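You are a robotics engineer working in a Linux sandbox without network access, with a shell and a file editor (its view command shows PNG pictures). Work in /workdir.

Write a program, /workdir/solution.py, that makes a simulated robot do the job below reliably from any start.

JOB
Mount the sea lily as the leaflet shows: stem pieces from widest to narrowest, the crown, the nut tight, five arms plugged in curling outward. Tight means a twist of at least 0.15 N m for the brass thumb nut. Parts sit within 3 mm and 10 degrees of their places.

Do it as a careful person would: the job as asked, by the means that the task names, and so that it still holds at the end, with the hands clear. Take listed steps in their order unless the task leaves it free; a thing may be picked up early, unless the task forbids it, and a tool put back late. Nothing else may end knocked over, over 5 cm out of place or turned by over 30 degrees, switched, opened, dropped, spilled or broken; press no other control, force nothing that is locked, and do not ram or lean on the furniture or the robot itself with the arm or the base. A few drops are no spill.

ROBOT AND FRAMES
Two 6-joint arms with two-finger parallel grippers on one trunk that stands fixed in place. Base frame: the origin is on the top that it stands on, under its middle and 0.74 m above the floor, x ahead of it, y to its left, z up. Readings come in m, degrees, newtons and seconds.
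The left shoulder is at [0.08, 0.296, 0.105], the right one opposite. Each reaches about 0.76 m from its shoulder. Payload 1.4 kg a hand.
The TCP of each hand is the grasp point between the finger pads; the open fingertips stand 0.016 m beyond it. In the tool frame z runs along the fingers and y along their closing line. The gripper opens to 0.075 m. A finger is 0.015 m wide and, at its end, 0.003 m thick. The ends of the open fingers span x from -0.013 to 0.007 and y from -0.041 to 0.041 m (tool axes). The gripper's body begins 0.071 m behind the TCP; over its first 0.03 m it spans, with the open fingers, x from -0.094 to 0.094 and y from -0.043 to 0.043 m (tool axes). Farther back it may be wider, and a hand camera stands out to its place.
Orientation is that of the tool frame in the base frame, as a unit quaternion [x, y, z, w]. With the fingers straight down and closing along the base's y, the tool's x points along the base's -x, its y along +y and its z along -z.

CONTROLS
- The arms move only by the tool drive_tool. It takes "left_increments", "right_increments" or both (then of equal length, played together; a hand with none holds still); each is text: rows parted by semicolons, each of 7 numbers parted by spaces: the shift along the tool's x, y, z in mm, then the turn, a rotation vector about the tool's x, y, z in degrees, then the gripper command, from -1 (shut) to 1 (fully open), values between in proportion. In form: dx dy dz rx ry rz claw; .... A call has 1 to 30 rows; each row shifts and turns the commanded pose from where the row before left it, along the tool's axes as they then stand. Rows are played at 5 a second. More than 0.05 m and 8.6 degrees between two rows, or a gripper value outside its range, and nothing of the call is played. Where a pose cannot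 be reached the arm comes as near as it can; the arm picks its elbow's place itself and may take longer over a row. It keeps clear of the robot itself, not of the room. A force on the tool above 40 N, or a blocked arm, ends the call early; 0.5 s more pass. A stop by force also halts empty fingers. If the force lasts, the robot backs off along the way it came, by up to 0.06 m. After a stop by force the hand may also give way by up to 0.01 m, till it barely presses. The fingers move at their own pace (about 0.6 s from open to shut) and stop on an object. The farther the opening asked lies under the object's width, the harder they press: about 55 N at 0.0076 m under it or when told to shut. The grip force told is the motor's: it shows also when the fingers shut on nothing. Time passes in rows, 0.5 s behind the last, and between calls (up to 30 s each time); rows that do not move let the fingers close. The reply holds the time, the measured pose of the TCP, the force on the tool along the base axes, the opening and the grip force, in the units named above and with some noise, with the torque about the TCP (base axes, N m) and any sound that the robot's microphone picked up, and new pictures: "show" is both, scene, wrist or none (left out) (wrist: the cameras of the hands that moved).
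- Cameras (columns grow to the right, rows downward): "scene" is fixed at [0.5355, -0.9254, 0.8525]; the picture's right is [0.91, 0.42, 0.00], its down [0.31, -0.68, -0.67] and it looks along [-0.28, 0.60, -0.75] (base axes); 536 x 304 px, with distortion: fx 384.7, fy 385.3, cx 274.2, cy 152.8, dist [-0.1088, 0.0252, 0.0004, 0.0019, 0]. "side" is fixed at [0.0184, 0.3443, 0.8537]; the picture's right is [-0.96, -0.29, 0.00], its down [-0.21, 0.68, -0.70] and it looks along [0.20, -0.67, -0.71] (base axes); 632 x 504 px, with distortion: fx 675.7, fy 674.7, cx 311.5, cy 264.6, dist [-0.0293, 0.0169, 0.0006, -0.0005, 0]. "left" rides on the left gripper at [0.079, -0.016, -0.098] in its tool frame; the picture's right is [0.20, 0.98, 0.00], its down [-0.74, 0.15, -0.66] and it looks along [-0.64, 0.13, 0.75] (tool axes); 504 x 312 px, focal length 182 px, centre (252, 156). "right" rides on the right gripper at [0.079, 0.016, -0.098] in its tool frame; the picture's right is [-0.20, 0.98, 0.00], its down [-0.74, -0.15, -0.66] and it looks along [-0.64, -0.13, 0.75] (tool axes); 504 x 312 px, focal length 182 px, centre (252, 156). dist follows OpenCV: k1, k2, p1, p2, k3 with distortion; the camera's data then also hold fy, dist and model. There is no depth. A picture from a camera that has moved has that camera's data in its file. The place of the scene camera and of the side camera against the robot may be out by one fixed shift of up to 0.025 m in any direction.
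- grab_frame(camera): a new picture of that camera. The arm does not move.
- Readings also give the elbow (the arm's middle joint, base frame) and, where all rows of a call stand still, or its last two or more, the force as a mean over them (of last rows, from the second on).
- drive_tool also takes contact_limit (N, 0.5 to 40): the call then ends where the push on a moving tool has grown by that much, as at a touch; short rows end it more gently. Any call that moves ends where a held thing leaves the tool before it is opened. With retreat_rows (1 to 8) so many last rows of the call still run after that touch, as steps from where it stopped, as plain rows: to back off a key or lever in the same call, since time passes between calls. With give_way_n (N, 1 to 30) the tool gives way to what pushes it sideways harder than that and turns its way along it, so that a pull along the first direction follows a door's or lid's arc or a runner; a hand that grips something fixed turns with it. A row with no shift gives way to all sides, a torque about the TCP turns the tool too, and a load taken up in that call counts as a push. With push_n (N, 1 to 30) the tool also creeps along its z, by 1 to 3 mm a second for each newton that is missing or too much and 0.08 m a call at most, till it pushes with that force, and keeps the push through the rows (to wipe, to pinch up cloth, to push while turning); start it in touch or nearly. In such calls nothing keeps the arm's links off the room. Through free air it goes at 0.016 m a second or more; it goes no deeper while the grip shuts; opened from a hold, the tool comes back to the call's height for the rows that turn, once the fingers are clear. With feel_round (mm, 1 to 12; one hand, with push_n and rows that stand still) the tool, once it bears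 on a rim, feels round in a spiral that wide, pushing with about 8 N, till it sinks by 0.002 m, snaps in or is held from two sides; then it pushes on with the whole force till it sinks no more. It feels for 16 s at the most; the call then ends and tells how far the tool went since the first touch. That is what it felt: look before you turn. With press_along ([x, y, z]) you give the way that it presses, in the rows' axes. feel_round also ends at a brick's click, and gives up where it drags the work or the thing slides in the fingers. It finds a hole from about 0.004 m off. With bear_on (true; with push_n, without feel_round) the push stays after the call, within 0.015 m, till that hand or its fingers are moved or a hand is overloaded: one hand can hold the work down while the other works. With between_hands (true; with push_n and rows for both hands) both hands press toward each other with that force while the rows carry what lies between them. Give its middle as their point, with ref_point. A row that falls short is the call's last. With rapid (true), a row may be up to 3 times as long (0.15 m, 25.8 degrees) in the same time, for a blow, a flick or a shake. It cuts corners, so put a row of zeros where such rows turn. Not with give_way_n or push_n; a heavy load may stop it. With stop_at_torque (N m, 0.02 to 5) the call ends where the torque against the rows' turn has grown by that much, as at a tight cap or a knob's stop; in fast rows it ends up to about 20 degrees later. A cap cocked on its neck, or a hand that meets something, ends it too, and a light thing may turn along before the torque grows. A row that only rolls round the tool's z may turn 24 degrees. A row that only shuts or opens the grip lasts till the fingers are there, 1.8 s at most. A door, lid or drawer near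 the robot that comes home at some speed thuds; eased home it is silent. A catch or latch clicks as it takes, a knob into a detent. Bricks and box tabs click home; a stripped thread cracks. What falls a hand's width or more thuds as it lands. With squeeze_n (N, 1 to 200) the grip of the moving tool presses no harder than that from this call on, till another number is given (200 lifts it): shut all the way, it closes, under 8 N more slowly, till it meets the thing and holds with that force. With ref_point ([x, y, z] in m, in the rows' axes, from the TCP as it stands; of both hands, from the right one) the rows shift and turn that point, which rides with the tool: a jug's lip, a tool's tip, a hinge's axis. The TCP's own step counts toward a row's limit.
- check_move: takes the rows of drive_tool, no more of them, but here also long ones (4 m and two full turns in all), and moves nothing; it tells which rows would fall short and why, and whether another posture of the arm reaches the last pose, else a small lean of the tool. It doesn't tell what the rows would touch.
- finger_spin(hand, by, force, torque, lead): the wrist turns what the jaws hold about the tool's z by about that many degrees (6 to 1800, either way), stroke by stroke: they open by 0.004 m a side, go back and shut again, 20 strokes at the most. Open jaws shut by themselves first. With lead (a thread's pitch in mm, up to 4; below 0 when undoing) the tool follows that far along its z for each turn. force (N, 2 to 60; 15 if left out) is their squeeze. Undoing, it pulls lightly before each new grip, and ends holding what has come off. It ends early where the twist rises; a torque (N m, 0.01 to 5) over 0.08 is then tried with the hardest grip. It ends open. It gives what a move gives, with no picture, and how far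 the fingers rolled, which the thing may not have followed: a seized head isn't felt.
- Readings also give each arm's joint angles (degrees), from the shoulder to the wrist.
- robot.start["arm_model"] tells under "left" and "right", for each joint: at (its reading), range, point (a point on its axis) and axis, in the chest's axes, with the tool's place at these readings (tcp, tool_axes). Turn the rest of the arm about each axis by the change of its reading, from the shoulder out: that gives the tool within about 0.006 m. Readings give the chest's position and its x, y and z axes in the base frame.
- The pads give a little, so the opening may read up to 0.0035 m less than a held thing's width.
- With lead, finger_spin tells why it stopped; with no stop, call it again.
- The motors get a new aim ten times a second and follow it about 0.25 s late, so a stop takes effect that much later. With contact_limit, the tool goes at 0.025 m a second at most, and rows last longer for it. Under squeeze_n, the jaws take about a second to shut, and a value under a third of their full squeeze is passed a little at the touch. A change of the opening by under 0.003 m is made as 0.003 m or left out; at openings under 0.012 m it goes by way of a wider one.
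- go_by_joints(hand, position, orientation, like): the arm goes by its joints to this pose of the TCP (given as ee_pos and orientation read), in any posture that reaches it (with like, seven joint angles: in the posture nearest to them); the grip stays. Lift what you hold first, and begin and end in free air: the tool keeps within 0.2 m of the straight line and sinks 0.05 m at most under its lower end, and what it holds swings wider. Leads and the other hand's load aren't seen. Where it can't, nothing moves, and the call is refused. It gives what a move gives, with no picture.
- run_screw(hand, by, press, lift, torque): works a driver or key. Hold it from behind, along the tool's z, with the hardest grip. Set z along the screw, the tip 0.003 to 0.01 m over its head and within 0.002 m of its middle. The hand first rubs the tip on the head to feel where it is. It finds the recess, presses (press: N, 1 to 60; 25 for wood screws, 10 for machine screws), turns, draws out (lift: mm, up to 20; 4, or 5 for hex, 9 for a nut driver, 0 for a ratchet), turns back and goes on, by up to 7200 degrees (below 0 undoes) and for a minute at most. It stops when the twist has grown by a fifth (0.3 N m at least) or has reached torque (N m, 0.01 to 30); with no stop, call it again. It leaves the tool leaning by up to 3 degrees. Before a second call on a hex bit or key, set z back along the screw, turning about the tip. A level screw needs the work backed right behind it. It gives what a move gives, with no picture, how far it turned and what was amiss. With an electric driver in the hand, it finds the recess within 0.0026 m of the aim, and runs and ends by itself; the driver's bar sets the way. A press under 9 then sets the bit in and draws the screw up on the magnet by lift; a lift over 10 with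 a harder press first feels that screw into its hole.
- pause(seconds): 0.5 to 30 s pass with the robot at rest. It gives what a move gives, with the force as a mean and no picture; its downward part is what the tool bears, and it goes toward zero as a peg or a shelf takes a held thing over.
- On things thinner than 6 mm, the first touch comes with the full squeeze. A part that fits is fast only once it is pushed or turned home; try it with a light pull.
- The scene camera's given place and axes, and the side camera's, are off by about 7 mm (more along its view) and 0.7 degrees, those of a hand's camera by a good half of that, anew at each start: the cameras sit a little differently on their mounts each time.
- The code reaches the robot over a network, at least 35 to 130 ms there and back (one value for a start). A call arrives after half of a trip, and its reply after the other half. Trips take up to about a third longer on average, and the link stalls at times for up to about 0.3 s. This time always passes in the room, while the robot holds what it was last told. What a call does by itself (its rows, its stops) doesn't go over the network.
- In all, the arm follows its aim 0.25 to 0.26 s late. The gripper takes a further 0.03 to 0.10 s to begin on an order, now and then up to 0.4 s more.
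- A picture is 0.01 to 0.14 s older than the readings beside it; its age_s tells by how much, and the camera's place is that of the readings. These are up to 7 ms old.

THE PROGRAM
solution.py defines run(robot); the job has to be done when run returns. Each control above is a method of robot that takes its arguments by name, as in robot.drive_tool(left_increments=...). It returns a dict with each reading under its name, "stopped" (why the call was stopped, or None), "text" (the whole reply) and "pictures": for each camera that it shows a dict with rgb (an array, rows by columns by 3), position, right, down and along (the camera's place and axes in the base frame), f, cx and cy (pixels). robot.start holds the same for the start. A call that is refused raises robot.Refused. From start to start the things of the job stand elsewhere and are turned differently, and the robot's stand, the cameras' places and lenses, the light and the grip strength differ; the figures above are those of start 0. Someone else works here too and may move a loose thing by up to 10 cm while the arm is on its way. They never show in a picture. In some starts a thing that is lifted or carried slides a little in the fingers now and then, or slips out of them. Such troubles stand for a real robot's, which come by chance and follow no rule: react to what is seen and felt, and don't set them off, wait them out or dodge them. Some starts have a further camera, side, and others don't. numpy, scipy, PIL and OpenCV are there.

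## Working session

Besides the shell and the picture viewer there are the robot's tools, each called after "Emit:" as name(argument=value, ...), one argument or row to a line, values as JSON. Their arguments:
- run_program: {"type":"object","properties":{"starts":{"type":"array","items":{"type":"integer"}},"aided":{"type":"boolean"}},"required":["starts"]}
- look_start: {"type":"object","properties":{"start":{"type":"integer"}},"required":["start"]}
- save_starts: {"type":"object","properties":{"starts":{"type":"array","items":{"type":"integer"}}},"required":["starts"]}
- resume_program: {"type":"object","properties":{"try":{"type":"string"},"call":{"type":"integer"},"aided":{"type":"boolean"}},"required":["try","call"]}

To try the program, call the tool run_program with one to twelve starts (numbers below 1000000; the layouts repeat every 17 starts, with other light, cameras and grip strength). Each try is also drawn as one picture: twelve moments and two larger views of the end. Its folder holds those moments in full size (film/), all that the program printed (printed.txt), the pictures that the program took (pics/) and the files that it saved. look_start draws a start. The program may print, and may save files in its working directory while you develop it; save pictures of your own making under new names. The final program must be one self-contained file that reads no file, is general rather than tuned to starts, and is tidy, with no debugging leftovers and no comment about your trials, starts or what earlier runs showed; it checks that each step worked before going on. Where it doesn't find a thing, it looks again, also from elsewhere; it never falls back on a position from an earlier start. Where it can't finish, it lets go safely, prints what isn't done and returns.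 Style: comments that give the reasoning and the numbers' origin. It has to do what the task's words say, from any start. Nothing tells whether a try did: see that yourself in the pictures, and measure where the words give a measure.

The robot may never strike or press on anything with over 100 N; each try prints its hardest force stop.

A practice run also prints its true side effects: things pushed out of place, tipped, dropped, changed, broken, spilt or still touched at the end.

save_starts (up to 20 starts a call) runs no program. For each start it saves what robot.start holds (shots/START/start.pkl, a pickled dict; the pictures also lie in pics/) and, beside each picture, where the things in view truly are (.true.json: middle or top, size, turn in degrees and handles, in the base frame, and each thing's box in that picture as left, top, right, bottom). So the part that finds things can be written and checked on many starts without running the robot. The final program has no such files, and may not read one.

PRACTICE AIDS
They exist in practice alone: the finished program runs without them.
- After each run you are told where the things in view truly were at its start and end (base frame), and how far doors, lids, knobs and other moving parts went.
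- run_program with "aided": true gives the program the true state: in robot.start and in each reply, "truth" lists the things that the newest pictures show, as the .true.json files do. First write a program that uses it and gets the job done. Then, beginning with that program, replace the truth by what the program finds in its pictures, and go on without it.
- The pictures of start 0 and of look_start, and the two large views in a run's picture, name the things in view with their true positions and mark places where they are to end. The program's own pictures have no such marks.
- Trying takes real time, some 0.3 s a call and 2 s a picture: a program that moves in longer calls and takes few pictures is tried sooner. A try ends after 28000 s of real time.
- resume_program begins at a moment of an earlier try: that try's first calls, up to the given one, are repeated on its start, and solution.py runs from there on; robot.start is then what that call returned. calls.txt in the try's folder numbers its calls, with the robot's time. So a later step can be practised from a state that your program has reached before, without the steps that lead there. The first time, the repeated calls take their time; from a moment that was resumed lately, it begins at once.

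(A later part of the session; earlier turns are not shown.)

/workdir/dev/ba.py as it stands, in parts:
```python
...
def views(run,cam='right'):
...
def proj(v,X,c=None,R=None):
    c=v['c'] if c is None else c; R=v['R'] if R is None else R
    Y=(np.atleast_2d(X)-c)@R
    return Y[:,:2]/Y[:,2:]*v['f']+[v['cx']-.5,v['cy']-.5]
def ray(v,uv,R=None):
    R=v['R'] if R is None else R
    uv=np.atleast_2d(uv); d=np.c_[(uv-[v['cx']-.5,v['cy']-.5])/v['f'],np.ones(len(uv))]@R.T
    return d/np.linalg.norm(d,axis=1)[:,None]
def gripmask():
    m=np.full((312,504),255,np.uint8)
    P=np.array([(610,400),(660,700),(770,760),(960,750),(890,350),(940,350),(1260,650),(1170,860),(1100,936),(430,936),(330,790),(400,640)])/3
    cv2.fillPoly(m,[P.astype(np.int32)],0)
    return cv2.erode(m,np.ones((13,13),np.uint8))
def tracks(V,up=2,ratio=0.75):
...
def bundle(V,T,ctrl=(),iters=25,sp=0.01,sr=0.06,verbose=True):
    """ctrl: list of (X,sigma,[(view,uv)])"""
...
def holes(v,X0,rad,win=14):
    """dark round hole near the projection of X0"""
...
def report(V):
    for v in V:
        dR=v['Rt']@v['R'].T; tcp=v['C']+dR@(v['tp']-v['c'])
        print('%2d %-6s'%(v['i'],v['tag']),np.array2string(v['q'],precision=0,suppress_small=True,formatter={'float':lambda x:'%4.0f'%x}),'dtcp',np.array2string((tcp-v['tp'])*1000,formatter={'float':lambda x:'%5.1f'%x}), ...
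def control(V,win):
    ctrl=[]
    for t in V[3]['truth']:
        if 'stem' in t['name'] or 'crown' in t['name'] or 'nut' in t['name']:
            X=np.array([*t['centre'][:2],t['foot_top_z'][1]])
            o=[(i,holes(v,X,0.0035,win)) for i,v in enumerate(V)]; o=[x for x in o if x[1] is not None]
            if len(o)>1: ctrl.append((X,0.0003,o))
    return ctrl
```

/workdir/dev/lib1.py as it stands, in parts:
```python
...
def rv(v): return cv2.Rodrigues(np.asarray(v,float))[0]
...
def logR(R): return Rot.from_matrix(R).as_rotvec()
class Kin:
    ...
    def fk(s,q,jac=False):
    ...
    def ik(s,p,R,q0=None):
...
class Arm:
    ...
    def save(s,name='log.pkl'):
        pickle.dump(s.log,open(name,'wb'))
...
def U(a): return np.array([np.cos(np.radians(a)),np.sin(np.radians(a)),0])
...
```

```bash
cd /workdir/dev; cat > t2.py <<'E'
from ba import *
import sys
for s in sys.argv[1:]:
    V,L=views(f'/workdir/runs/005_start{s}')
    last={}
    for v in V:
        for t in v['truth'] or []:
            if 'feather' in t['name']: continue
            if t['name'] in last and np.linalg.norm(np.subtract(last[t['name']][0],t['centre']))>0.002: print(s,'moved',t['name'],last[t['name']],t['centre'],v['i'],v['tp'])
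            last[t['name']]=(t['centre'],v['i'])
    V=V[:-5]
    T=tracks(V); print(len(T))
    pickle.dump((V,T,L[0]['reply']),open(f'T{s}.pkl','wb'))
E
time (python3 t2.py 0 3 & python3 t2.py 5 9; wait)
```

```text
2454
9 moved sea lily crown ([0.236, -0.477, 0.015], 24) [0.283, -0.519, 0.016] 25 [ 0.22   -0.4915  0.0886]
9 moved sea lily crown ([0.283, -0.519, 0.016], 25) [0.301, -0.535, 0.015] 26 [ 0.222  -0.491   0.0889]
1030
0 moved sea lily base ([0.33, -0.26, 0.088], 6) [0.328, -0.324, 0.088] 7 [ 0.222  -0.2994  0.2009]
0 moved sea lily base ([0.328, -0.324, 0.088], 7) [0.327, -0.359, 0.088] 8 [ 0.2109 -0.2444  0.201 ]
2380
2424
real	2m5.973s
user	3m45.048s
sys	0m2.481s
```

```bash
cd /workdir/dev; cat > t3.py <<'E'
from ba import *
import sys
def control(V,win):
    D={}
    for i,v in enumerate(V):
        for t in v['truth'] or []:
            if 'stem' in t['name'] or 'crown' in t['name'] or 'brass' in t['name']:
                X=(*t['centre'][:2],t['foot_top_z'][1]); u=holes(v,np.array(X),0.0035,win)
                if u is not None: D.setdefault(X,[]).append((i,u))
    return [(np.array(X),0.0003,o) for X,o in D.items() if len(o)>2]
for s in sys.argv[1:]:
    V,T,st=pickle.load(open(f'T{s}.pkl','rb'))
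    bundle(V,T)
    for win in (8,3,2):
        c=control(V,win)
        X,pts=bundle(V,T,c)
    print([len(x[2]) for x in c]); print(((X[-len(c):]-[x[0] for x in c])*1000).round(1).tolist())
    if s=='5': report(V)
    pickle.dump((V,st),open(f'V{s}.pkl','wb'))
E
export OMP_NUM_THREADS=1 OPENBLAS_NUM_THREADS=1; time (python3 t3.py 0 3 > o1 & python3 t3.py 5 9 >o2; wait); cat o1 o2
```

```text
obs 11524 inl 10537 median 0.14025093565017543 ctrl None
obs 11575 inl 10565 median 0.14016634318703028 ctrl 0.12627658348237472
obs 11574 inl 10578 median 0.13946627404327977 ctrl 0.09534688274744199
obs 11575 inl 10581 median 0.1396809353835684 ctrl 0.09577288079141426
[16, 6, 4, 10, 7, 5, 3]
[[0.1, -0.2, 0.3], [0.1, -0.2, -0.2], [-0.1, 0.2, -0.0], [-0.1, 0.0, -0.5], [0.3, 0.2, -0.2], [0.1, 0.2, 0.4], [-0.2, -0.3, 0.3]]
obs 11121 inl 10389 median 0.134568964989689 ctrl None
obs 11183 inl 10356 median 0.1370305024508875 ctrl 0.09686315179497755
obs 11183 inl 10374 median 0.13538103139301566 ctrl 0.0764677014768146
obs 11182 inl 10373 median 0.1354758114477161 ctrl 0.06906973468865837
[16, 13, 5, 9, 8, 7, 3]
[[0.3, 0.4, 0.3], [0.1, -0.6, 0.0], [-0.0, -0.0, -0.4], [-0.2, 0.2, 0.0], [-0.2, 0.1, -0.3], [-0.0, -0.2, 0.1], [0.2, 0.2, 0.2]]
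obs 11435 inl 10557 median 0.14406986864585258 ctrl None
obs 11506 inl 10601 median 0.14734197493267898 ctrl 0.1703135327613671
obs 11499 inl 10610 median 0.14719537899429597 ctrl 0.1443612319461345
obs 11499 inl 10612 median 0.14717077973642703 ctrl 0.14541735127807254
[10, 12, 11, 12, 10, 5, 4]
[[-0.0, 0.4, 0.3], [0.0, -0.7, -0.2], [-0.2, 0.1, -0.2], [0.4, -0.4, -0.0], [0.6, 0.2, 0.1], [-0.1, 0.0, 0.1], [-0.5, 0.2, -0.2]]
 0 start  [ -59    1  104   75   90  -59] dtcp [ -9.9  -7.4   6.5] dR [ -1.6  -1.1  -3.6] tool [  1.6  -1.1   3.6] 183 sd 0.6 0.10
 2 c      [ -65   -5   92   82   81  -39] dtcp [-10.9  -6.2   5.7] dR [ -0.8  -1.3  -3.5] tool [  1.0  -1.5   3.4] 431 sd 0.6 0.10
 3 c      [ -63  -19  102   84   68  -60] dtcp [-15.1  -8.1   5.4] dR [ -0.2  -0.9  -3.6] tool [  1.6  -0.9   3.2] 292 sd 0.5 0.10
 4 c      [ -45  -17  101   82   85  -20] dtcp [ -8.2  -4.8   7.1] dR [ -0.6  -2.1  -3.7] tool [  0.7  -2.2   3.7] 612 sd 0.5 0.09
 5 c      [ -35  -20   99   82   89   -0] dtcp [ -6.7  -3.0   7.5] dR [ -0.3  -2.7  -3.7] tool [ -0.1  -2.4   3.9] 319 sd 0.5 0.10
 6 c      [ -20  -25  105   84   90   -0] dtcp [ -5.7  -1.7   7.9] dR [ -0.1  -2.7  -3.7] tool [  0.1  -2.6   3.8] 601 sd 0.5 0.09
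 7 c      [  -0  -25  105   84   89   -1] dtcp [ -6.3  -0.0   8.0] dR [  0.7  -2.6  -3.7] tool [  0.3  -2.6   3.7] 253 sd 0.5 0.10
 8 c      [  19  -25  105   84   89   -1] dtcp [ -7.5   1.6   7.8] dR [  1.3  -2.2  -3.7] tool [  0.5  -2.6   3.7] 552 sd 0.5 0.10
 9 c      [  44  -25  106   85   89   -1] dtcp [ -8.9   2.7   6.3] dR [  1.8  -1.6  -3.7] tool [  0.8  -2.5   3.6] 90 sd 0.6 0.10
10 c      [  61  -21  102   83  109   48] dtcp [-12.3   8.9   6.5] dR [  3.3  -1.6  -3.4] tool [ -1.3  -2.2   4.3] 255 sd 0.5 0.10
11 c      [  58  -10   93   85  123   69] dtcp [-11.3  11.9   6.0] dR [  3.7  -2.6  -2.8] tool [ -1.9  -1.5   4.7] 223 sd 0.5 0.09
12 c      [  27   -9   90   81  100   30] dtcp [ -7.5   6.2   8.3] dR [  2.0  -2.6  -3.4] tool [ -0.9  -2.4   3.9] 241 sd 0.5 0.10
13 c      [  10   -6   87   83   90    0] dtcp [ -6.6   2.1   8.1] dR [  1.0  -2.4  -3.5] tool [  0.4  -2.5   3.5] 328 sd 0.5 0.10
14 c      [   0  -14   88   78   90    0] dtcp [ -8.3   1.0   9.1] dR [  1.6  -2.4  -3.3] tool [  0.2  -2.4   3.6] 262 sd 0.5 0.10
15 c      [ -12   -8   90   81   80  -30] dtcp [ -8.5  -3.4   8.4] dR [  0.5  -1.8  -3.4] tool [  1.4  -1.8   3.2] 572 sd 0.5 0.10
16 c      [ -27   -1   84   80   66  -53] dtcp [-10.1  -7.2   6.8] dR [  0.4  -0.9  -3.2] tool [  1.6  -0.9   2.7] 636 sd 0.5 0.10
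17 c      [ -31    0   84   77   83  -20] dtcp [ -7.7  -2.8   7.7] dR [  0.2  -2.1  -3.4] tool [  0.7  -2.1   3.3] 505 sd 0.5 0.10
18 c      [ -31   15   66   76   81  -20] dtcp [ -8.1  -2.7   7.2] dR [  0.4  -2.0  -3.4] tool [  0.7  -1.9   3.4] 520 sd 0.5 0.10
19 c      [ -35   17   68   66   68  -34] dtcp [-10.3  -4.3   6.6] dR [  1.0  -1.3  -3.1] tool [  1.0  -1.4   3.1] 269 sd 0.5 0.10
20 c      [ -20   20   63   62   90   -0] dtcp [ -7.5  -0.5   7.9] dR [  1.4  -2.7  -3.2] tool [  0.0  -2.1   3.9] 544 sd 0.7 0.10
21 c      [ -10   20   60   75   90   -0] dtcp [ -6.1   0.7   7.8] dR [  1.0  -2.5  -3.5] tool [  0.2  -2.3   3.7] 397 sd 0.5 0.10
22 c      [   3    6   77   76  103   30] dtcp [ -4.2   3.7   8.7] dR [  1.3  -3.3  -3.5] tool [ -1.0  -2.2   4.3] 719 sd 0.5 0.09
23 c      [ -45    4   82   78   90    0] dtcp [ -5.1  -3.3   6.4] dR [ -0.8  -2.3  -3.5] tool [ -0.1  -2.2   3.7] 50 sd 0.9 0.10
24 c      [ -42    1  105   74   90  -52] dtcp [ -8.0  -6.2   6.3] dR [ -1.4  -1.6  -3.8] tool [  1.6  -1.4   3.8] 112 sd 0.4 0.10
25 c      [ -40   -2  115   68   90  -75] dtcp [ -8.5  -8.2   6.9] dR [ -1.1  -1.8  -3.8] tool [  1.9  -0.9   3.8] 177 sd 0.5 0.10
26 c      [ -42   10  104   73   94  -32] dtcp [ -3.9  -4.4   4.7] dR [ -2.0  -1.9  -3.4] tool [  1.2  -2.2   3.6] 141 sd 0.4 0.10
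27 c      [ -49   -4  115   59   87  -19] dtcp [ -5.9  -3.3   5.8] dR [ -1.0  -1.8  -3.5] tool [  0.6  -2.0   3.5] 255 sd 0.4 0.10
28 c      [ -37  -11  123   68   90  -32] dtcp [ -6.4  -4.2   6.0] dR [ -1.4  -2.0  -3.8] tool [  1.2  -2.1   3.8] 168 sd 0.4 0.10
29 c      [  -8  -17  127   70   90   -8] dtcp [ -4.5  -1.1   5.8] dR [ -0.6  -2.7  -3.8] tool [  0.6  -2.7   3.7] 111 sd 0.4 0.10
30 c      [  29  -17  127   70   90   -1] dtcp [ -6.0   2.4   6.0] dR [  0.8  -2.6  -3.7] tool [  0.6  -2.7   3.7] 141 sd 0.4 0.10
31 c      [  48  -17  127   70   90   23] dtcp [ -7.4   5.3   5.3] dR [  1.3  -2.3  -3.8] tool [ -0.2  -2.6   3.8] 114 sd 0.4 0.10
32 c      [  49  -12  123   69   90   58] dtcp [ -4.2   7.9   5.1] dR [  1.1  -2.2  -3.7] tool [ -1.5  -1.9   3.7] 5 sd 1.3 0.30
33 c      [  53  -15  111   75   94   28] dtcp [ -9.4   6.0   6.1] dR [  2.1  -1.8  -3.8] tool [ -0.5  -2.6   3.9] 337 sd 0.5 0.10
34 c      [  44  -30  101   75   90   -0] dtcp [-12.4   1.1   7.1] dR [  2.9  -0.8  -3.0] tool [  0.5  -2.6   3.3] 197 sd 1.1 0.13
obs 4748 inl 4244 median 0.15547413851443653 ctrl None
obs 4787 inl 4121 median 0.17247177134791217 ctrl 0.16199643179647694
obs 4790 inl 4203 median 0.1627629676822145 ctrl 0.11042287626381983
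obs 4791 inl 4222 median 0.16118516116222964 ctrl 0.09029288765673422
[9, 6, 9, 6, 4, 3, 3, 3]
[[0.4, -0.2, 0.0], [-0.1, -0.4, -0.2], [0.0, -0.0, 0.0], [-0.7, 0.6, 0.1], [0.3, 0.4, 0.2], [-0.1, -0.4, -0.3], [0.2, 0.1, 0.2], [-0.0, -0.2, -0.1]]
real	0m16.313s
user	0m28.056s
sys	0m1.123s
```

```bash
cd /workdir/dev; cat > t4.py <<'E'
from ba import *
import sys
np.set_printoptions(precision=2,suppress=True,linewidth=200)
def feats(K,v,prev):
    q=K.ik(v['tp'],v['tR'],v['q']); p,R,J,P=K.fk(q,True)
    A=J[3:].T
    # camera twist per joint
    Jc=np.vstack([np.cross(A,v['c']-P).T,A.T])
    M=np.zeros((6,6));M[:3,:3]=v['tR'];M[3:,3:]=v['tR']
    # rough gravity torque
    com=[(P[1]+P[2])/2,(P[2]+P[3])/2,(P[3]+P[4])/2,P[5],P[5]+R[:,2]*0.02];ms=[1.4,1.0,0.45,0.4,0.6]
    tau=np.array([sum(m*np.cross(c-P[j],[0,0,-9.81])@A[j] for k,(c,m) in enumerate(zip(com,ms)) if k+1>=j) for j in range(6)])
    dq=np.sign(v['q']-prev)
    B=np.eye(6);B[:3,3:]=-np.array([[0,-1*(v['c']-P[0])[2],(v['c']-P[0])[1]],[(v['c']-P[0])[2],0,-(v['c']-P[0])[0]],[-(v['c']-P[0])[1],(v['c']-P[0])[0],0]])
    return dict(off=Jc,mount=M,grav=(Jc*tau)[:,1:5],sg=(Jc*np.tanh(tau/0.1))[:,4:5],back=Jc*dq,gain=Jc*np.radians(q-[0,0,90,70,90,0]),base=B,
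       link=np.vstack([np.c_[(P[2]-P[1]),(P[3]-P[2]),P[4]-P[3]],np.zeros((3,3))]))
for s in (0,3,5,9):
    V,st=pickle.load(open(f'V{s}.pkl','rb'));K=Kin(st)
    F=[feats(K,v,V[max(i-1,0)]['q']) for i,v in enumerate(V)]
    ok=[i for i,v in enumerate(V) if v['sd'][:3].max()<0.0011 and v['n']>25 and i>0]
    W=np.r_[[1000]*3,[np.degrees(1)*5]*3]
    y=np.concatenate([W*np.r_[V[i]['C']-V[i]['c'],logR(V[i]['Rt']@V[i]['R'].T)] for i in ok])
    print('start',s,len(ok))
    for m in (['off','mount'],['off','mount','grav'],['off','mount','grav','base'],['off','mount','grav','back'],['off','mount','grav','gain'],['off','mount','grav','sg'],['off','mount','grav','link'],['off','mount','grav','back','base','gain','link']):
        A=np.vstack([W[:,None]*np.hstack([F[i][k] for k in m]) for i in ok])
        pr=np.concatenate([{'mount':[1/0.004]*3+[1/0.007]*3}.get(k,[1/0.05]*F[0][k].shape[1]) for k in m])*0.3
        x=np.linalg.lstsq(np.vstack([A,np.diag(pr)]),np.r_[y,pr*0],rcond=None)[0];r=(y-A@x).reshape(-1,6)
        o=0;t=''
        for k in m:
            n=F[0][k].shape[1];xx=x[o:o+n];o+=n
            xx=np.r_[xx[:3]*1000,np.degrees(xx[3:])] if k in('mount','base') else np.degrees(xx)
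            if k==m[-1] or len(m)==3 or len(m)==2: t+=f' {k} {xx}'
        print('  ',len(m),'rms',r[:,:3].std(0),r[:,3:].std(0)/5,t)
E
python3 t4.py
```

```text
start 0 31
   2 rms [1.23 2.74 1.59] [0.26 0.19 0.11]  off [-0.72 -0.08  0.94 -2.24 -1.28  0.53] mount [  9.67   2.8  -10.53   0.02  -0.39  -0.05]
   3 rms [1.24 2.71 1.33] [0.29 0.13 0.11]  off [-0.74 -0.17  5.87 -2.6  -1.21  0.51] mount [  9.52   2.97 -10.84  -0.04  -0.54  -0.05] grav [ 0.04 -0.98  0.91  1.04]
   4 rms [0.42 0.37 0.37] [0.06 0.06 0.12]  base [-6.5  -1.5   1.27  0.04 -0.72 -0.2 ]
   4 rms [1.21 2.64 1.27] [0.3  0.14 0.07]  back [-0.11 -0.08  0.02 -0.02 -0.03 -0.06]
   4 rms [0.95 2.56 0.89] [0.26 0.13 0.23]  gain [ 0.47 -2.2   0.79  0.    0.78  0.47]
   4 rms [1.24 2.71 1.32] [0.29 0.14 0.11]  sg [-0.17]
   4 rms [1.01 2.79 1.08] [0.28 0.1  0.12]  link [0.13 1.09 0.49]
   7 rms [0.28 0.3  0.32] [0.06 0.05 0.05]  link [-0.27 -0.69  2.05]
start 3 28
   2 rms [1.18 3.18 1.76] [0.17 0.17 0.1 ]  off [ 0.02 -0.23  1.34 -3.29  0.7  -2.07] mount [ 5.79  2.79 -7.96  0.37 -0.19  0.01]
   3 rms [1.35 3.17 1.45] [0.19 0.11 0.11]  off [ 0.01 -0.24  5.35 -3.55  0.77 -2.09] mount [ 5.68  2.95 -7.92  0.31 -0.35  0.  ] grav [ 0.02 -0.82  0.89  1.16]
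   4 rms [0.35 0.34 0.25] [0.05 0.05 0.11]  base [-9.2   1.07  4.57 -0.01 -0.44  0.14]
   4 rms [1.32 3.08 1.43] [0.2  0.12 0.07]  back [-0.14 -0.02  0.04 -0.02 -0.02 -0.06]
   4 rms [1.16 3.04 0.93] [0.17 0.11 0.22]  gain [ 0.5  -0.99  0.71 -0.21  2.38  0.53]
   4 rms [1.35 3.17 1.45] [0.19 0.11 0.11]  sg [0.02]
   4 rms [1.14 3.16 1.06] [0.17 0.08 0.12]  link [-0.04  2.26 -6.49]
   7 rms [0.22 0.22 0.2 ] [0.04 0.04 0.05]  link [-0.25 -0.32  0.47]
start 5 32
   2 rms [1.76 3.66 2.02] [0.25 0.21 0.11]  off [-0.31 -0.32  0.94 -2.74  0.36  3.2 ] mount [ 10.69   0.32 -12.07  -0.25  -0.34   0.22]
   3 rms [1.61 3.7  1.66] [0.28 0.17 0.11]  off [-0.32 -0.45  7.19 -3.13  0.44  3.21] mount [ 10.47   0.48 -12.4   -0.32  -0.54   0.19] grav [ 0.05 -1.25  1.03  1.43]
   4 rms [0.4  0.32 0.46] [0.08 0.07 0.11]  base [-9.25 -2.3   1.55  0.04 -0.67  0.1 ]
   4 rms [1.6  3.57 1.62] [0.3  0.19 0.09]  back [-0.11 -0.08  0.05 -0.03 -0.   -0.11]
   4 rms [1.21 3.52 0.96] [0.24 0.16 0.29]  gain [0.66 2.04 0.99 0.6  2.02 0.64]
   4 rms [1.61 3.7  1.66] [0.28 0.17 0.11]  sg [-0.08]
   4 rms [1.44 3.75 1.18] [0.25 0.12 0.11]  link [ 0.11  1.74 -0.45]
   7 rms [0.27 0.3  0.43] [0.07 0.06 0.04]  link [ 0.35  0.34 -0.38]
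start 9 28
   2 rms [2.81 5.96 6.47] [0.41 0.29 0.21]  off [-0.01  0.23  0.73 -2.89  1.7  -3.92] mount [ 2.96  9.25 -8.44 -0.28 -0.95 -0.32]
   3 rms [2.86 5.87 6.4 ] [0.4  0.35 0.21]  off [ 0.02  0.76  3.13 -2.65  1.79 -3.88] mount [ 3.95  9.28 -6.48 -0.36 -1.12 -0.33] grav [-0.06 -0.62  0.67  0.83]
   4 rms [1.77 3.48 6.26] [0.23 0.25 0.21]  base [-10.59   6.33   6.8    0.01  -0.88   0.21]
   4 rms [2.82 5.69 6.38] [0.41 0.37 0.24]  back [-0.18 -0.07 -0.13 -0.05  0.03 -0.04]
   4 rms [2.57 5.26 6.44] [0.4  0.35 0.36]  gain [  0.8  -13.29  -0.97  -2.71   1.64   1.21]
   4 rms [2.85 5.87 6.4 ] [0.4  0.35 0.21]  sg [-0.24]
   4 rms [3.03 5.74 6.43] [0.4  0.32 0.21]  link [-0.59  0.64  1.64]
   7 rms [1.6  2.97 6.01] [0.25 0.28 0.19]  link [-2.44 -3.91 10.3 ]
```

```bash
cd /workdir/dev; sed -i "s/if k==m\[-1\] or len(m)==3 or len(m)==2: t+=/if len(m)>=5: t+=/; s/for m in (\[.*/for m in (['off','mount','grav','base','back'],):/" t4.py; python3 t4.py; python3 - <<'E'
from ba import *
from PIL import Image
V,L=views('/workdir/runs/005_start3')
ims=[]
for v in [V[-6],V[-4],V[-2],V[-1]]:
    g=(v['rgb']/255.)**0.55*255
    ims.append(Image.fromarray(g.astype(np.uint8)).crop((100,110,430,312)).resize((825,505),Image.BICUBIC))
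M=Image.new('RGB',(1650,1010))
for k,i in enumerate(ims): M.paste(i,((k%2)*825,(k//2)*505))
M.save('/workdir/pics/v.png')
for s in (0,3,5,9):
    V,L=views(f'/workdir/runs/005_start{s}'); v=V[3]
    print(v['f'],v['cx'],v['cy'],np.mean([v['tR'].T@(v['c']-v['tp']) for v in V],0).round(4),np.degrees(np.mean([logR(v['tR'].T@v['R']) for v in V],0)).round(2))
E
```

```text
start 0 31
   5 rms [0.3  0.33 0.34] [0.06 0.05 0.05]  off [-0.19  0.34 -0.51 -1.98 -1.13  0.8 ] mount [ 4.36  3.68 -5.48  0.08 -0.07 -0.06] grav [0.04 0.17 0.26 1.19] base [-6.48 -1.49  1.15  0.04 -0.72 -0.19] back [-0.11 -0.    0.02 -0.02 -0.05  0.  ]
start 3 28
   5 rms [0.22 0.23 0.23] [0.04 0.05 0.05]  off [ 0.14  0.27 -0.47 -2.98  0.83 -1.81] mount [-0.24  0.86  0.75  0.37 -0.06 -0.05] grav [0.03 0.2  0.41 1.28] base [-9.06  1.14  4.42  0.02 -0.46  0.14] back [-0.12 -0.01  0.01 -0.01 -0.04 -0.  ]
start 5 32
   5 rms [0.31 0.28 0.46] [0.07 0.06 0.04]  off [ 0.1   0.16  0.25 -2.53  0.58  3.75] mount [ 3.54  0.89 -6.31 -0.21 -0.13  0.08] grav [0.05 0.01 0.37 1.72] base [-9.15 -2.22  1.46  0.06 -0.68  0.1 ] back [-0.11 -0.    0.01 -0.02 -0.01 -0.01]
start 9 28
   5 rms [1.68 3.26 6.22] [0.24 0.29 0.21]  off [ 0.2   1.09  0.84 -2.64  1.96 -3.85] mount [-3.74  3.16  4.3  -0.28 -0.71 -0.06] grav [ 0.01 -0.19  0.45  2.09] base [-10.87   6.58   7.46   0.1   -0.84   0.2 ] back [-0.12 -0.07 -0.18  0.03  0.03  0.1 ]
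182.1 252.0 156.0 [ 0.0793  0.0153 -0.098 ] [-29.51 -36.15  96.84]
182.1 252.0 156.0 [ 0.0793  0.0154 -0.098 ] [-29.5  -36.14  96.85]
182.1 252.0 156.0 [ 0.0793  0.0154 -0.098 ] [-29.52 -36.34  96.86]
182.1 252.0 156.0 [ 0.0794  0.0153 -0.098 ] [-29.54 -36.19  96.76]
```

View /workdir/pics/v.png

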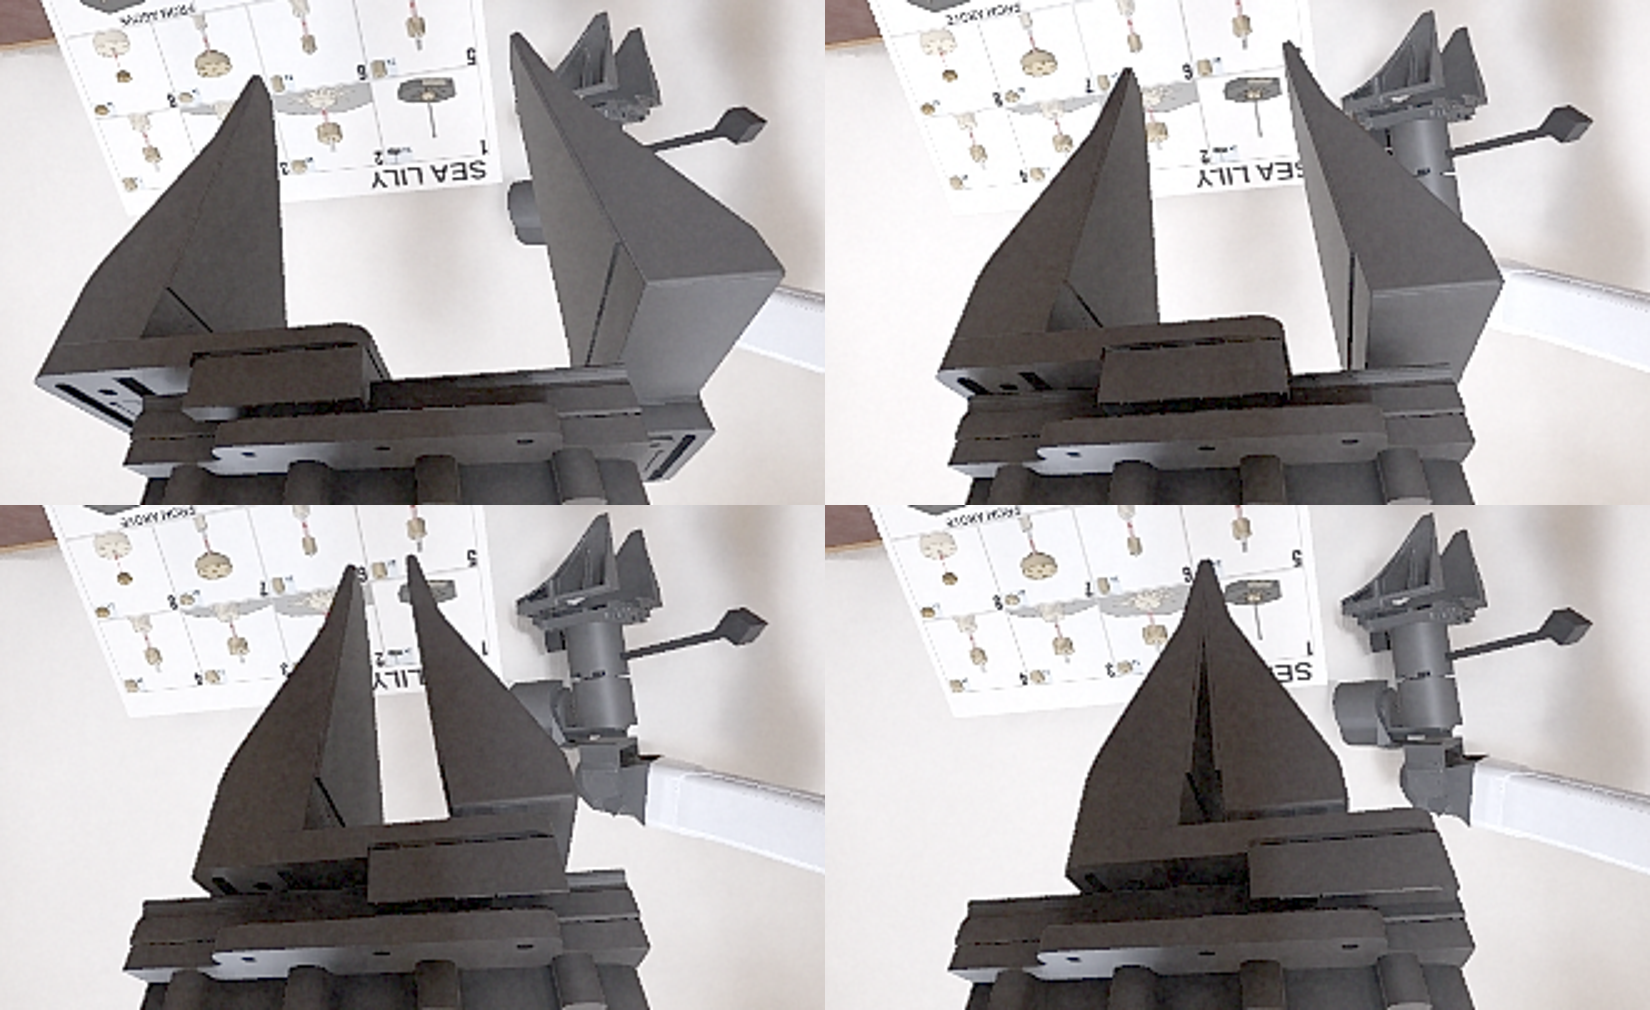

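```bash
cd /workdir/dev; python3 - <<'E'
from ba import *
np.set_printoptions(precision=1,suppress=True)
c=np.array([0.0793,0.0154,-0.098])+np.array([-0.24,0.86,0.75])/1000
R=rv(np.radians([0.37,-0.06,-0.05]))@rv(np.radians([-29.5,-36.15,96.85]))
v=dict(f=182.1,cx=252,cy=156)
def t3(name,sg,obs):
    A=np.zeros((3,3));b=np.zeros(3)
    for w,(x,y) in obs:
        uv=np.array([(x%825)/2.5+100-.5,(y%505)/2.5+110-.5]);d=ray(v,uv,R)[0];P=np.eye(3)-np.outer(d,d);A+=P;b+=P@(c-[0,sg*w/2,0])
    print(name,np.linalg.solve(A,b)*1000)
W=(0.075,0.045,0.015,0)
t3('R tip',1,zip(W,[(516,33),(1287,42),(411,556)]))
t3('R inner base',1,zip(W,[(645,281),(1372,290),(455,810)]))
t3('R outer base',1,zip(W,[(785,270),(1503,282),(577,795),(1346,800)]))
t3('R knee',1,zip(W,[(758,228),(1478,238),(553,750),(1326,757)]))
t3('R neck',1,zip(W,[(562,85),(1325,97),(437,612),(1228,620)]))
t3('L tip',-1,zip(W,[(256,76),(1128,68),(352,565)]))
t3('L knee',-1,zip(W,[(100,268),(985,268),(228,765),(1093,765)]))
t3('L neck',-1,zip(W,[(218,135),(1098,130),(325,620),(1183,618)]))
t3('L outer base',-1,zip(W,[(35,382),(937,375),(192,877),(1066,875)]))
t3('L slot',-1,zip(W,[(168,287),(1067,283),(317,778)]))
t3('L carriage',-1,zip(W,[(362,346),(1283,335),(553,828),(1420,826)]))
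E
cat > t5.py <<'E'
from ba import *
from PIL import Image,ImageDraw
V,st=pickle.load(open('V3.pkl','rb'))
# rectify views onto a horizontal plane round the base, in the base's own frame
def rect(v,X,yaw,z,half,res,):
    n=int(2*half/res);a=(np.arange(n)+.5)*res-half
    gx,gy=np.meshgrid(a,-a);P=np.array([X[0],X[1],z])+gx.reshape(-1,1)*U(yaw)+gy.reshape(-1,1)*U(yaw+90)
    u=proj(v,P,v['C'],v['Rt']).astype(np.float32).reshape(n,n,2)
    return cv2.remap(v['rgb'],u[...,0],u[...,1],cv2.INTER_CUBIC)
if __name__=='__main__':
    import sys
    idx=[3,5,8,10,14,15]
    ims=[rect(V[i],[0.368,-0.284],-60,float(sys.argv[1]),0.1,0.0004) for i in idx]
    Image.fromarray(np.vstack([np.hstack(ims[:3]),np.hstack(ims[3:])])).save('/workdir/pics/v.png')
E
python3 t5.py 0.02
```

```text
R tip [ 5.7  2.2 15. ]
R inner base [  5.2   5.9 -60.5]
R outer base [  7.6  24.4 -61.9]
R knee [ 11.8  22.3 -56.7]
R neck [  7.3   7.1 -13.4]
L tip [ 6.5 -0.3 14.4]
L knee [  4.8 -22.5 -47.5]
L neck [  7.  -5. -11.]
L outer base [  7.1 -21.8 -69.1]
L slot [  5.9  -3.3 -53.3]
L carriage [  3.1  35.2 -65.1]
```

View /workdir/pics/v.png

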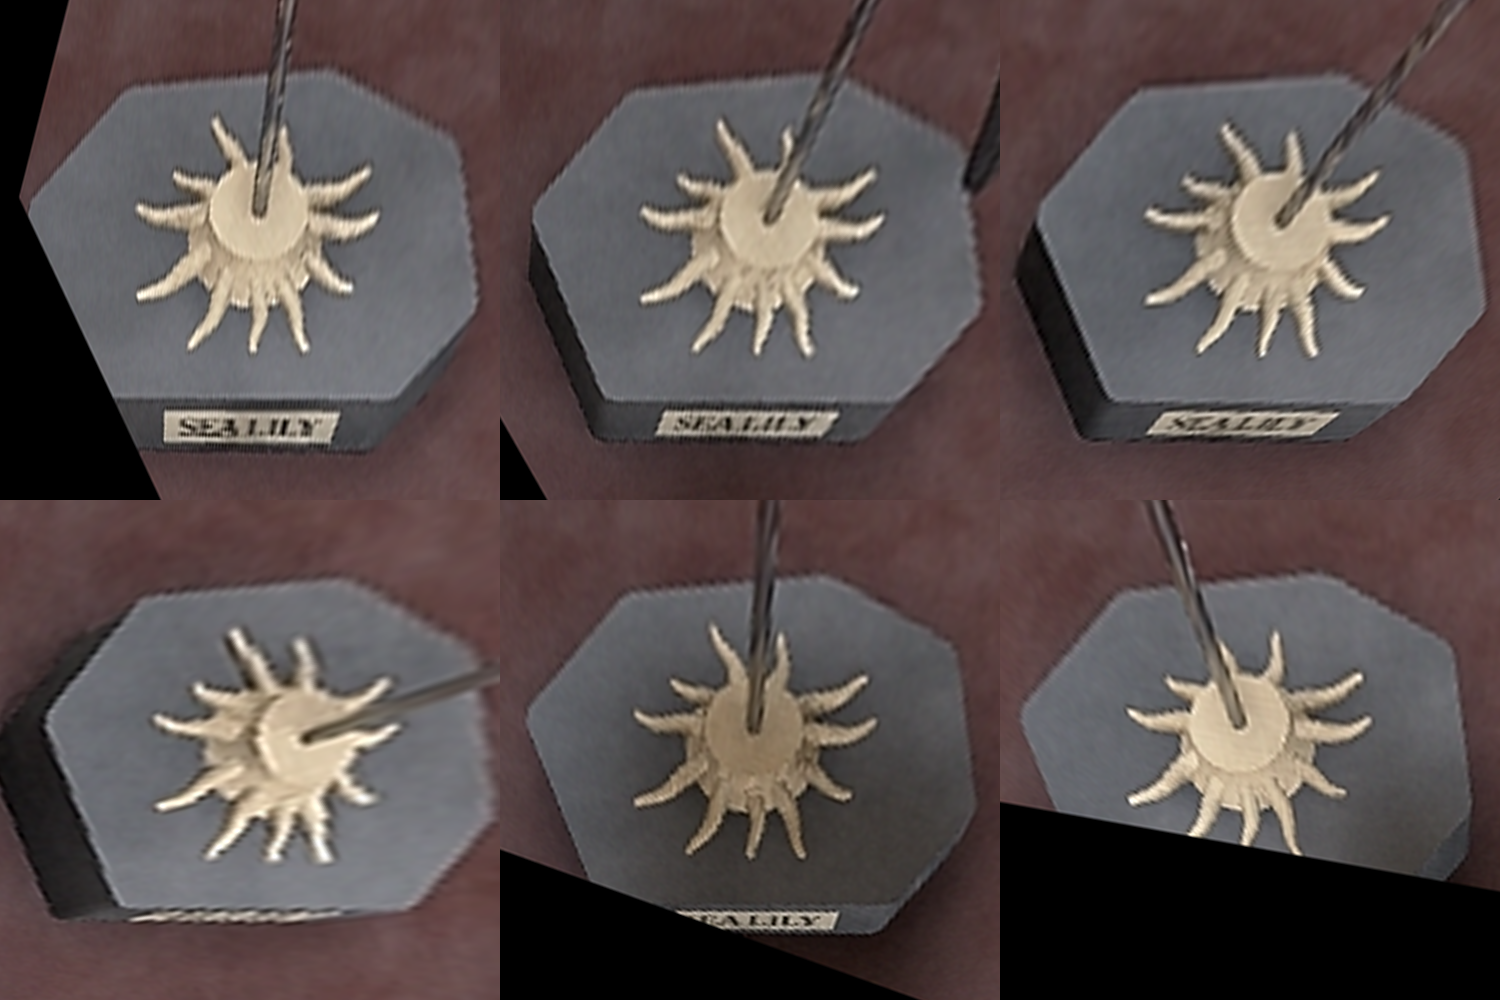

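```bash
cd /workdir/dev; cat > edge.py <<'E'
import numpy as np,cv2
from scipy.ndimage import map_coordinates, gaussian_filter1d
def samp(img,uv):
    sh=uv.shape[:-1]; u=uv.reshape(-1,2).astype(np.float32)
    n=len(u); m=-(-n//1000)*1000; u=np.vstack([u,np.zeros((m-n,2),np.float32)]).reshape(-1,1000,2)
    o=cv2.remap(img.astype(np.float32),u[...,0],u[...,1],cv2.INTER_CUBIC,borderMode=cv2.BORDER_REPLICATE)
    return o.reshape(m,-1)[:n].reshape(*sh,-1)
def find_edges(img,uv,nrm,win,pol=0):
    s=np.arange(-win-1,win+1.01,0.25)
    P=samp(img,uv[:,None]+s[None,:,None]*nrm[:,None])
    g=gaussian_filter1d(P,2,axis=1,order=1)*4
    g=np.linalg.norm(g,axis=2) if pol==0 else pol*g.mean(2)
    g=g[:,3:-3];s=s[3:-3]
    k=np.clip(g.argmax(1),1,len(s)-2);i=np.arange(len(k));a,b,c=g[i,k-1],g[i,k],g[i,k+1]
    d=np.where(a+c-2*b<0,0.5*(a-c)/np.minimum(a+c-2*b,-1e-9),0)
    ok=(b>=a)&(b>=c)
    return s[k]+0.25*np.clip(d,-1,1),b*ok
def fit(obs,x0,sig,wins=(4,2,1.5,1.5),thr=3,verbose=False):
    """obs(x)-> list of (img, uv, uv_ahead, pol)"""
    x=np.array(x0,float);sig=np.array(sig,float)
    for win in wins:
        O=obs(x);N=[];D=[];G=[]
        for img,uv,u2,pol in O:
            t=u2-uv;t/=np.linalg.norm(t,axis=1)[:,None];n=np.c_[t[:,1],-t[:,0]]
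            d,g=find_edges(img,uv,n,win,pol);g=g*((uv>2).all(1)&(uv<[img.shape[1]-3,img.shape[0]-3]).all(1));N.append(n);D.append(d);G.append(g)
        N=np.vstack(N);D=np.concatenate(D);G=np.concatenate(G);U0=np.vstack([o[1] for o in O])
        J=np.array([((np.vstack([o[1] for o in obs(x+np.eye(len(x))[k]*1e-5)])-U0)*N).sum(1)/1e-5 for k in range(len(x))]).T
        dx=np.zeros(len(x))
        for it in range(8):
            r=D-J@dx;sc=max(0.3,win*0.6**it);w=(G>thr)/(1+(r/sc)**2)**2/0.3**2
            H=J.T@(J*w[:,None])+np.diag(1/sig**2);dx=np.linalg.solve(H,J.T@(w*D)+(x0-x)/sig**2)
        x=x+dx
    inl=(G>thr)&(np.abs(r)<0.6)
    if verbose: print('inl',inl.sum(),'/',len(r),'rms',r[inl].std().round(3))
    return x,np.sqrt(np.diag(np.linalg.inv(H))),inl
def poly(P,n,closed=False,m=0.1):
    P=np.array(P,float);Q=np.roll(P,-1,0)
    if not closed: P,Q=P[:-1],Q[:-1]
    t=np.linspace(m,1-m,n)[None,:,None];A=(P[:,None]*(1-t)+Q[:,None]*t)
    return A.reshape(-1,3),(A+(Q-P)[:,None]*0.01).reshape(-1,3)
def circ(c,r,n,a0=0,a1=360):
    a=np.radians(np.linspace(a0,a1,n,endpoint=False));f=lambda a:np.array(c)+r*np.c_[np.cos(a),np.sin(a),0*a]
    return f(a),f(a+0.01)
E
cat > t6.py <<'E'
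from ba import *
from edge import *
from PIL import Image
np.set_printoptions(precision=2,suppress=True,linewidth=160)
def vis(v,A):
    u=proj(v,A,v['C'],v['Rt']); m=gripmask()
    return ((A-v['C'])@v['Rt'][:,2]>0.05)&(u>3).all(1)&(u<[500,308]).all(1)&(m[np.clip(u[:,1],0,311).astype(int),np.clip(u[:,0],0,503).astype(int)]>0)
for s,B,yaw in ((3,[0.368,-0.284],-60),(5,[0.382,-0.355],-72),(0,[0.327,-0.359],-57)):
    V,st=pickle.load(open(f'V{s}.pkl','rb'))
    V=[v for v in V if v['sd'][:3].max()<0.001 and np.linalg.norm(v['C'][:2]-B)<0.28 and (s or v['i']>7)]
    Rz=rv([0,0,np.radians(yaw)]);B=np.r_[B,0]
    C0=(np.array([(30,208),(115,398),(398,398),(478,308),(458,142),(328,70),(130,90)])-250)*[1,-1]*0.0004
    def model(x):
        c=np.c_[x[:14].reshape(7,2),np.full(7,x[14])]
        o=[poly(c,12,True),circ([x[15],x[16],x[17]],x[18],40)]
        return [(a@Rz.T+B,b@Rz.T+B) for a,b in o]
    x0=np.r_[C0.ravel(),0.022,0,0,0.034,0.019]
    masks=[[vis(v,a) for a,b in model(x0)] for v in V]
    def obs(x):
        M=model(x)
        return [(v['rgb'],proj(v,a[m],v['C'],v['Rt']),proj(v,b[m],v['C'],v['Rt']),0) for v,ms in zip(V,masks) for (a,b),m in zip(M,ms) if m.sum()>1]
    x,sd,_=fit(obs,x0,[0.005]*19,verbose=True);print(x*1000)
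    def model2(x):
        return x
    # rod
    def obs2(y):
        O=[]
        for v in V:
            A=np.c_[np.full(20,y[0]),np.full(20,y[1]),np.linspace(0.1,0.16,20)]+B; m=vis(v,np.c_[np.zeros((20,2)),np.linspace(0.1,0.16,20)]+B)
            if m.sum()<2: continue
            d=np.cross(A[0]-v['C'],Z);d/=np.linalg.norm(d)
            for sg in (1,-1): O.append((v['rgb'],proj(v,A[m]+sg*d*y[2],v['C'],v['Rt']),proj(v,A[m]+sg*d*y[2]+Z*.001,v['C'],v['Rt']),0))
        return O
    y,sd,_=fit(obs2,np.array([0,0,0.003]),[0.002]*3,wins=(2,1.5,1.5),verbose=True);print('rod',Rz.T@np.r_[y[:2],0]*1000,y[2]*1000)
# crown & holder
for s,C,yaw,H,hy in ((3,[0.34,-0.496],-49,[0.552,-0.47],-36),(0,[0.317,-0.536],-9,[0.524,-0.459],-23)):
    V,st=pickle.load(open(f'V{s}.pkl','rb'))
    W=[v for v in V if v['sd'][:3].max()<0.001 and np.linalg.norm(v['C']-[*C,0])<0.3]
    def model(x):
        o=[circ([C[0]+x[0],C[1]+x[1],x[2]],x[3],60),circ([C[0]+x[0],C[1]+x[1],x[2]],x[4],16)]
        for k in range(5):
            a=yaw+np.degrees(x[5])+72*k;c=np.array([C[0]+x[0],C[1]+x[1],x[2]])+U(a)*x[6]
            o.append(poly([c+U(a)*x[7]*i+U(a+90)*x[8]*j for i,j in ((1,1),(-1,1),(-1,-1),(1,-1))],2,True,0.35))
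        return o
    x0=np.array([0,0,0.03,0.029,0.0033,0,0.0215,0.0033,0.0024])
    masks=[[vis(v,a) for a,b in model(x0)] for v in W]
    def obs(x):
        M=model(x)
        return [(v['rgb'],proj(v,a[m],v['C'],v['Rt']),proj(v,b[m],v['C'],v['Rt']),0) for v,ms in zip(W,masks) for (a,b),m in zip(M,ms) if m.sum()>1]
    x,sd,_=fit(obs,x0,[0.005]*5+[0.2]+[0.002]*3,wins=(2,1.5,1,1),verbose=True);print('crown',x*1000)
    W=[v for v in V if v['sd'][:3].max()<0.0015 and np.linalg.norm(v['C']-[*H,0])<0.36]
    def model(x):
        c=np.array([H[0]+x[0],H[1]+x[1],x[2]]);a=hy+np.degrees(x[3])
        return [poly([c+U(a)*x[4]*i+U(a+90)*x[5]*j for i,j in ((1,1),(-1,1),(-1,-1),(1,-1))],20,True)]
    x0=np.array([0,0,0.021,0,0.09,0.03])
    masks=[[vis(v,a) for a,b in model(x0)] for v in W]
    x,sd,_=fit(obs,x0,[0.005]*3+[0.1]+[0.002]*2,wins=(2,1.5,1,1),verbose=True);print('holder',x*1000)
E
python3 t6.py
```

```text
inl 983 / 1159 rms 0.177
[-89.04   9.52 -56.82 -69.54  56.48 -64.31  88.79 -28.16  80.8   36.42  31.28  64.61 -48.8   57.29  25.72   0.98  -2.71  35.83  18.48]
inl 140 / 328 rms 0.312
rod [ 0.74 -1.82  0.  ] 2.1103001260227643
inl 1047 / 1251 rms 0.18
[-89.18   9.38 -59.14 -64.66  56.32 -64.88  89.16 -28.02  81.1   37.22  30.88  65.3  -49.13  57.34  25.85   1.13  -2.7   35.97  18.61]
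inl 168 / 340 rms 0.264
rod [-0.31 -1.51  0.  ] 1.4169743204245413
inl 1170 / 1326 rms 0.202
[-89.79  10.57 -60.06 -63.56  55.25 -64.6   88.37 -27.74  80.59  37.16  30.64  65.65 -49.43  58.3   25.64   0.59  -2.06  35.7   18.61]
inl 212 / 424 rms 0.312
rod [ 0.27 -0.82  0.  ] 1.6212742302181036
inl 207 / 261 rms 0.201
crown [ -0.86   0.08  30.32  28.83   3.26 -30.74  23.47   5.38   3.99]
inl 59 / 68 rms 0.176
holder [ -0.58   0.69  19.28 -10.65  89.54  29.93]
inl 261 / 332 rms 0.189
crown [ -0.21   0.22  29.85  29.09   3.2  -56.25  23.41   5.66   3.39]
inl 143 / 172 rms 0.2
holder [ 0.18  0.52 19.37 -0.17 89.79 30.45]
```

```bash
cd /workdir/dev; cat > t7.py <<'E'
from ba import *
from edge import *
from PIL import Image
np.set_printoptions(precision=2,suppress=True,linewidth=160)
c0=np.array([0.0793,0.0154,-0.098]);Rm=rv(np.radians([-29.5,-36.15,96.85]))
M={0:[4.36,3.68,-5.48,0.08,-0.07,-0.06],3:[-0.24,0.86,0.75,0.37,-0.06,-0.05],5:[3.54,0.89,-6.31,-0.21,-0.13,0.08]}
S={s:views(f'/workdir/runs/005_start{s}')[0] for s in M}
# per finger: outer outline (tip->neck->knee) in a plane x, inner far edge as a 3D line
def model(x,w,sg):
    y=lambda t:sg*(w/2+t)
    xo=x[0]
    A=poly([[xo,y(x[1]),0.013],[xo,y(x[2]),-0.008]],8);B=poly([[xo,y(x[3]),-0.017],[xo,y(x[4]),-0.044]],12)
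    C=poly([[x[5],y(x[6]),0.008],[x[7],y(x[8]),-0.04]],16)
    return [A,B,C]
x0=np.array([6.5,2.5,5.5,8.5,21,-3,0,-40,2])/1000
def obs(x):
    O=[]
    for k,s in enumerate(M):
        m=x[18+6*k:24+6*k];c=c0+m[:3];R=rv(m[3:])@Rm
        for v in S[s][-6:]:
            for f,sg in enumerate((1,-1)):
                for j,(a,b) in enumerate(model(x[9*f:9*f+9],v['w'],sg)):
                    if j==2 and v['w']<(0.04 if sg>0 else 0.02): continue
                    O.append((v['rgb'],proj(v,a,c,R),proj(v,b,c,R),0))
    return O
X0=np.r_[x0,x0,np.concatenate([np.r_[np.array(m[:3])/1000,np.radians(m[3:])] for m in M.values()])]
sig=np.r_[[0.005]*7,0.02,0.005,[0.005]*7,0.02,0.005,([0.0005]*3+[0.001]*3)*3]
x,sd,inl=fit(obs,X0,sig,wins=(8,5,3,2,1.5,1.5),verbose=True,thr=10)
print(x[:9]*1000,x[9:18]*1000,sd[:18]*1000);print((x-X0)[18:].reshape(3,6)*1000)
ims=[]
for k in (0,2,3):
    v=S[3][-6+k];im=cv2.resize(((v['rgb']/255.)**0.6*255).astype(np.uint8),None,fx=5,fy=5,interpolation=cv2.INTER_CUBIC)
    for img,u,_,_ in obs(x):
        if img is v['rgb']:
            for p in u: cv2.circle(im,tuple(((p+.5)*5).astype(int)),2,(255,0,0),-1)
    ims.append(im[550:1300,550:2100])
Image.fromarray(np.vstack(ims[:2])).save('/workdir/pics/v.png')
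E
python3 t7.py
```

```text
inl 864 / 1056 rms 0.151
[  5.4    3.6    7.3   10.1   21.49  -9.7    0.01 -57.66   3.04] [  6.23   2.     5.85   8.49  19.99 -10.84  -0.83 -54.85   2.33] [0.32 0.3  0.3  0.32 0.32 1.69 0.34 1.61 0.34 0.33 0.32 0.32 0.35 0.34 1.21 0.42 1.19 0.41]
[[ 0.31  0.22  0.7  -0.6   0.52 -0.1 ]
 [-0.3  -0.12 -0.69  0.64 -0.34 -1.42]
 [ 0.17 -0.18 -0.18 -0.04  0.05  1.53]]
```

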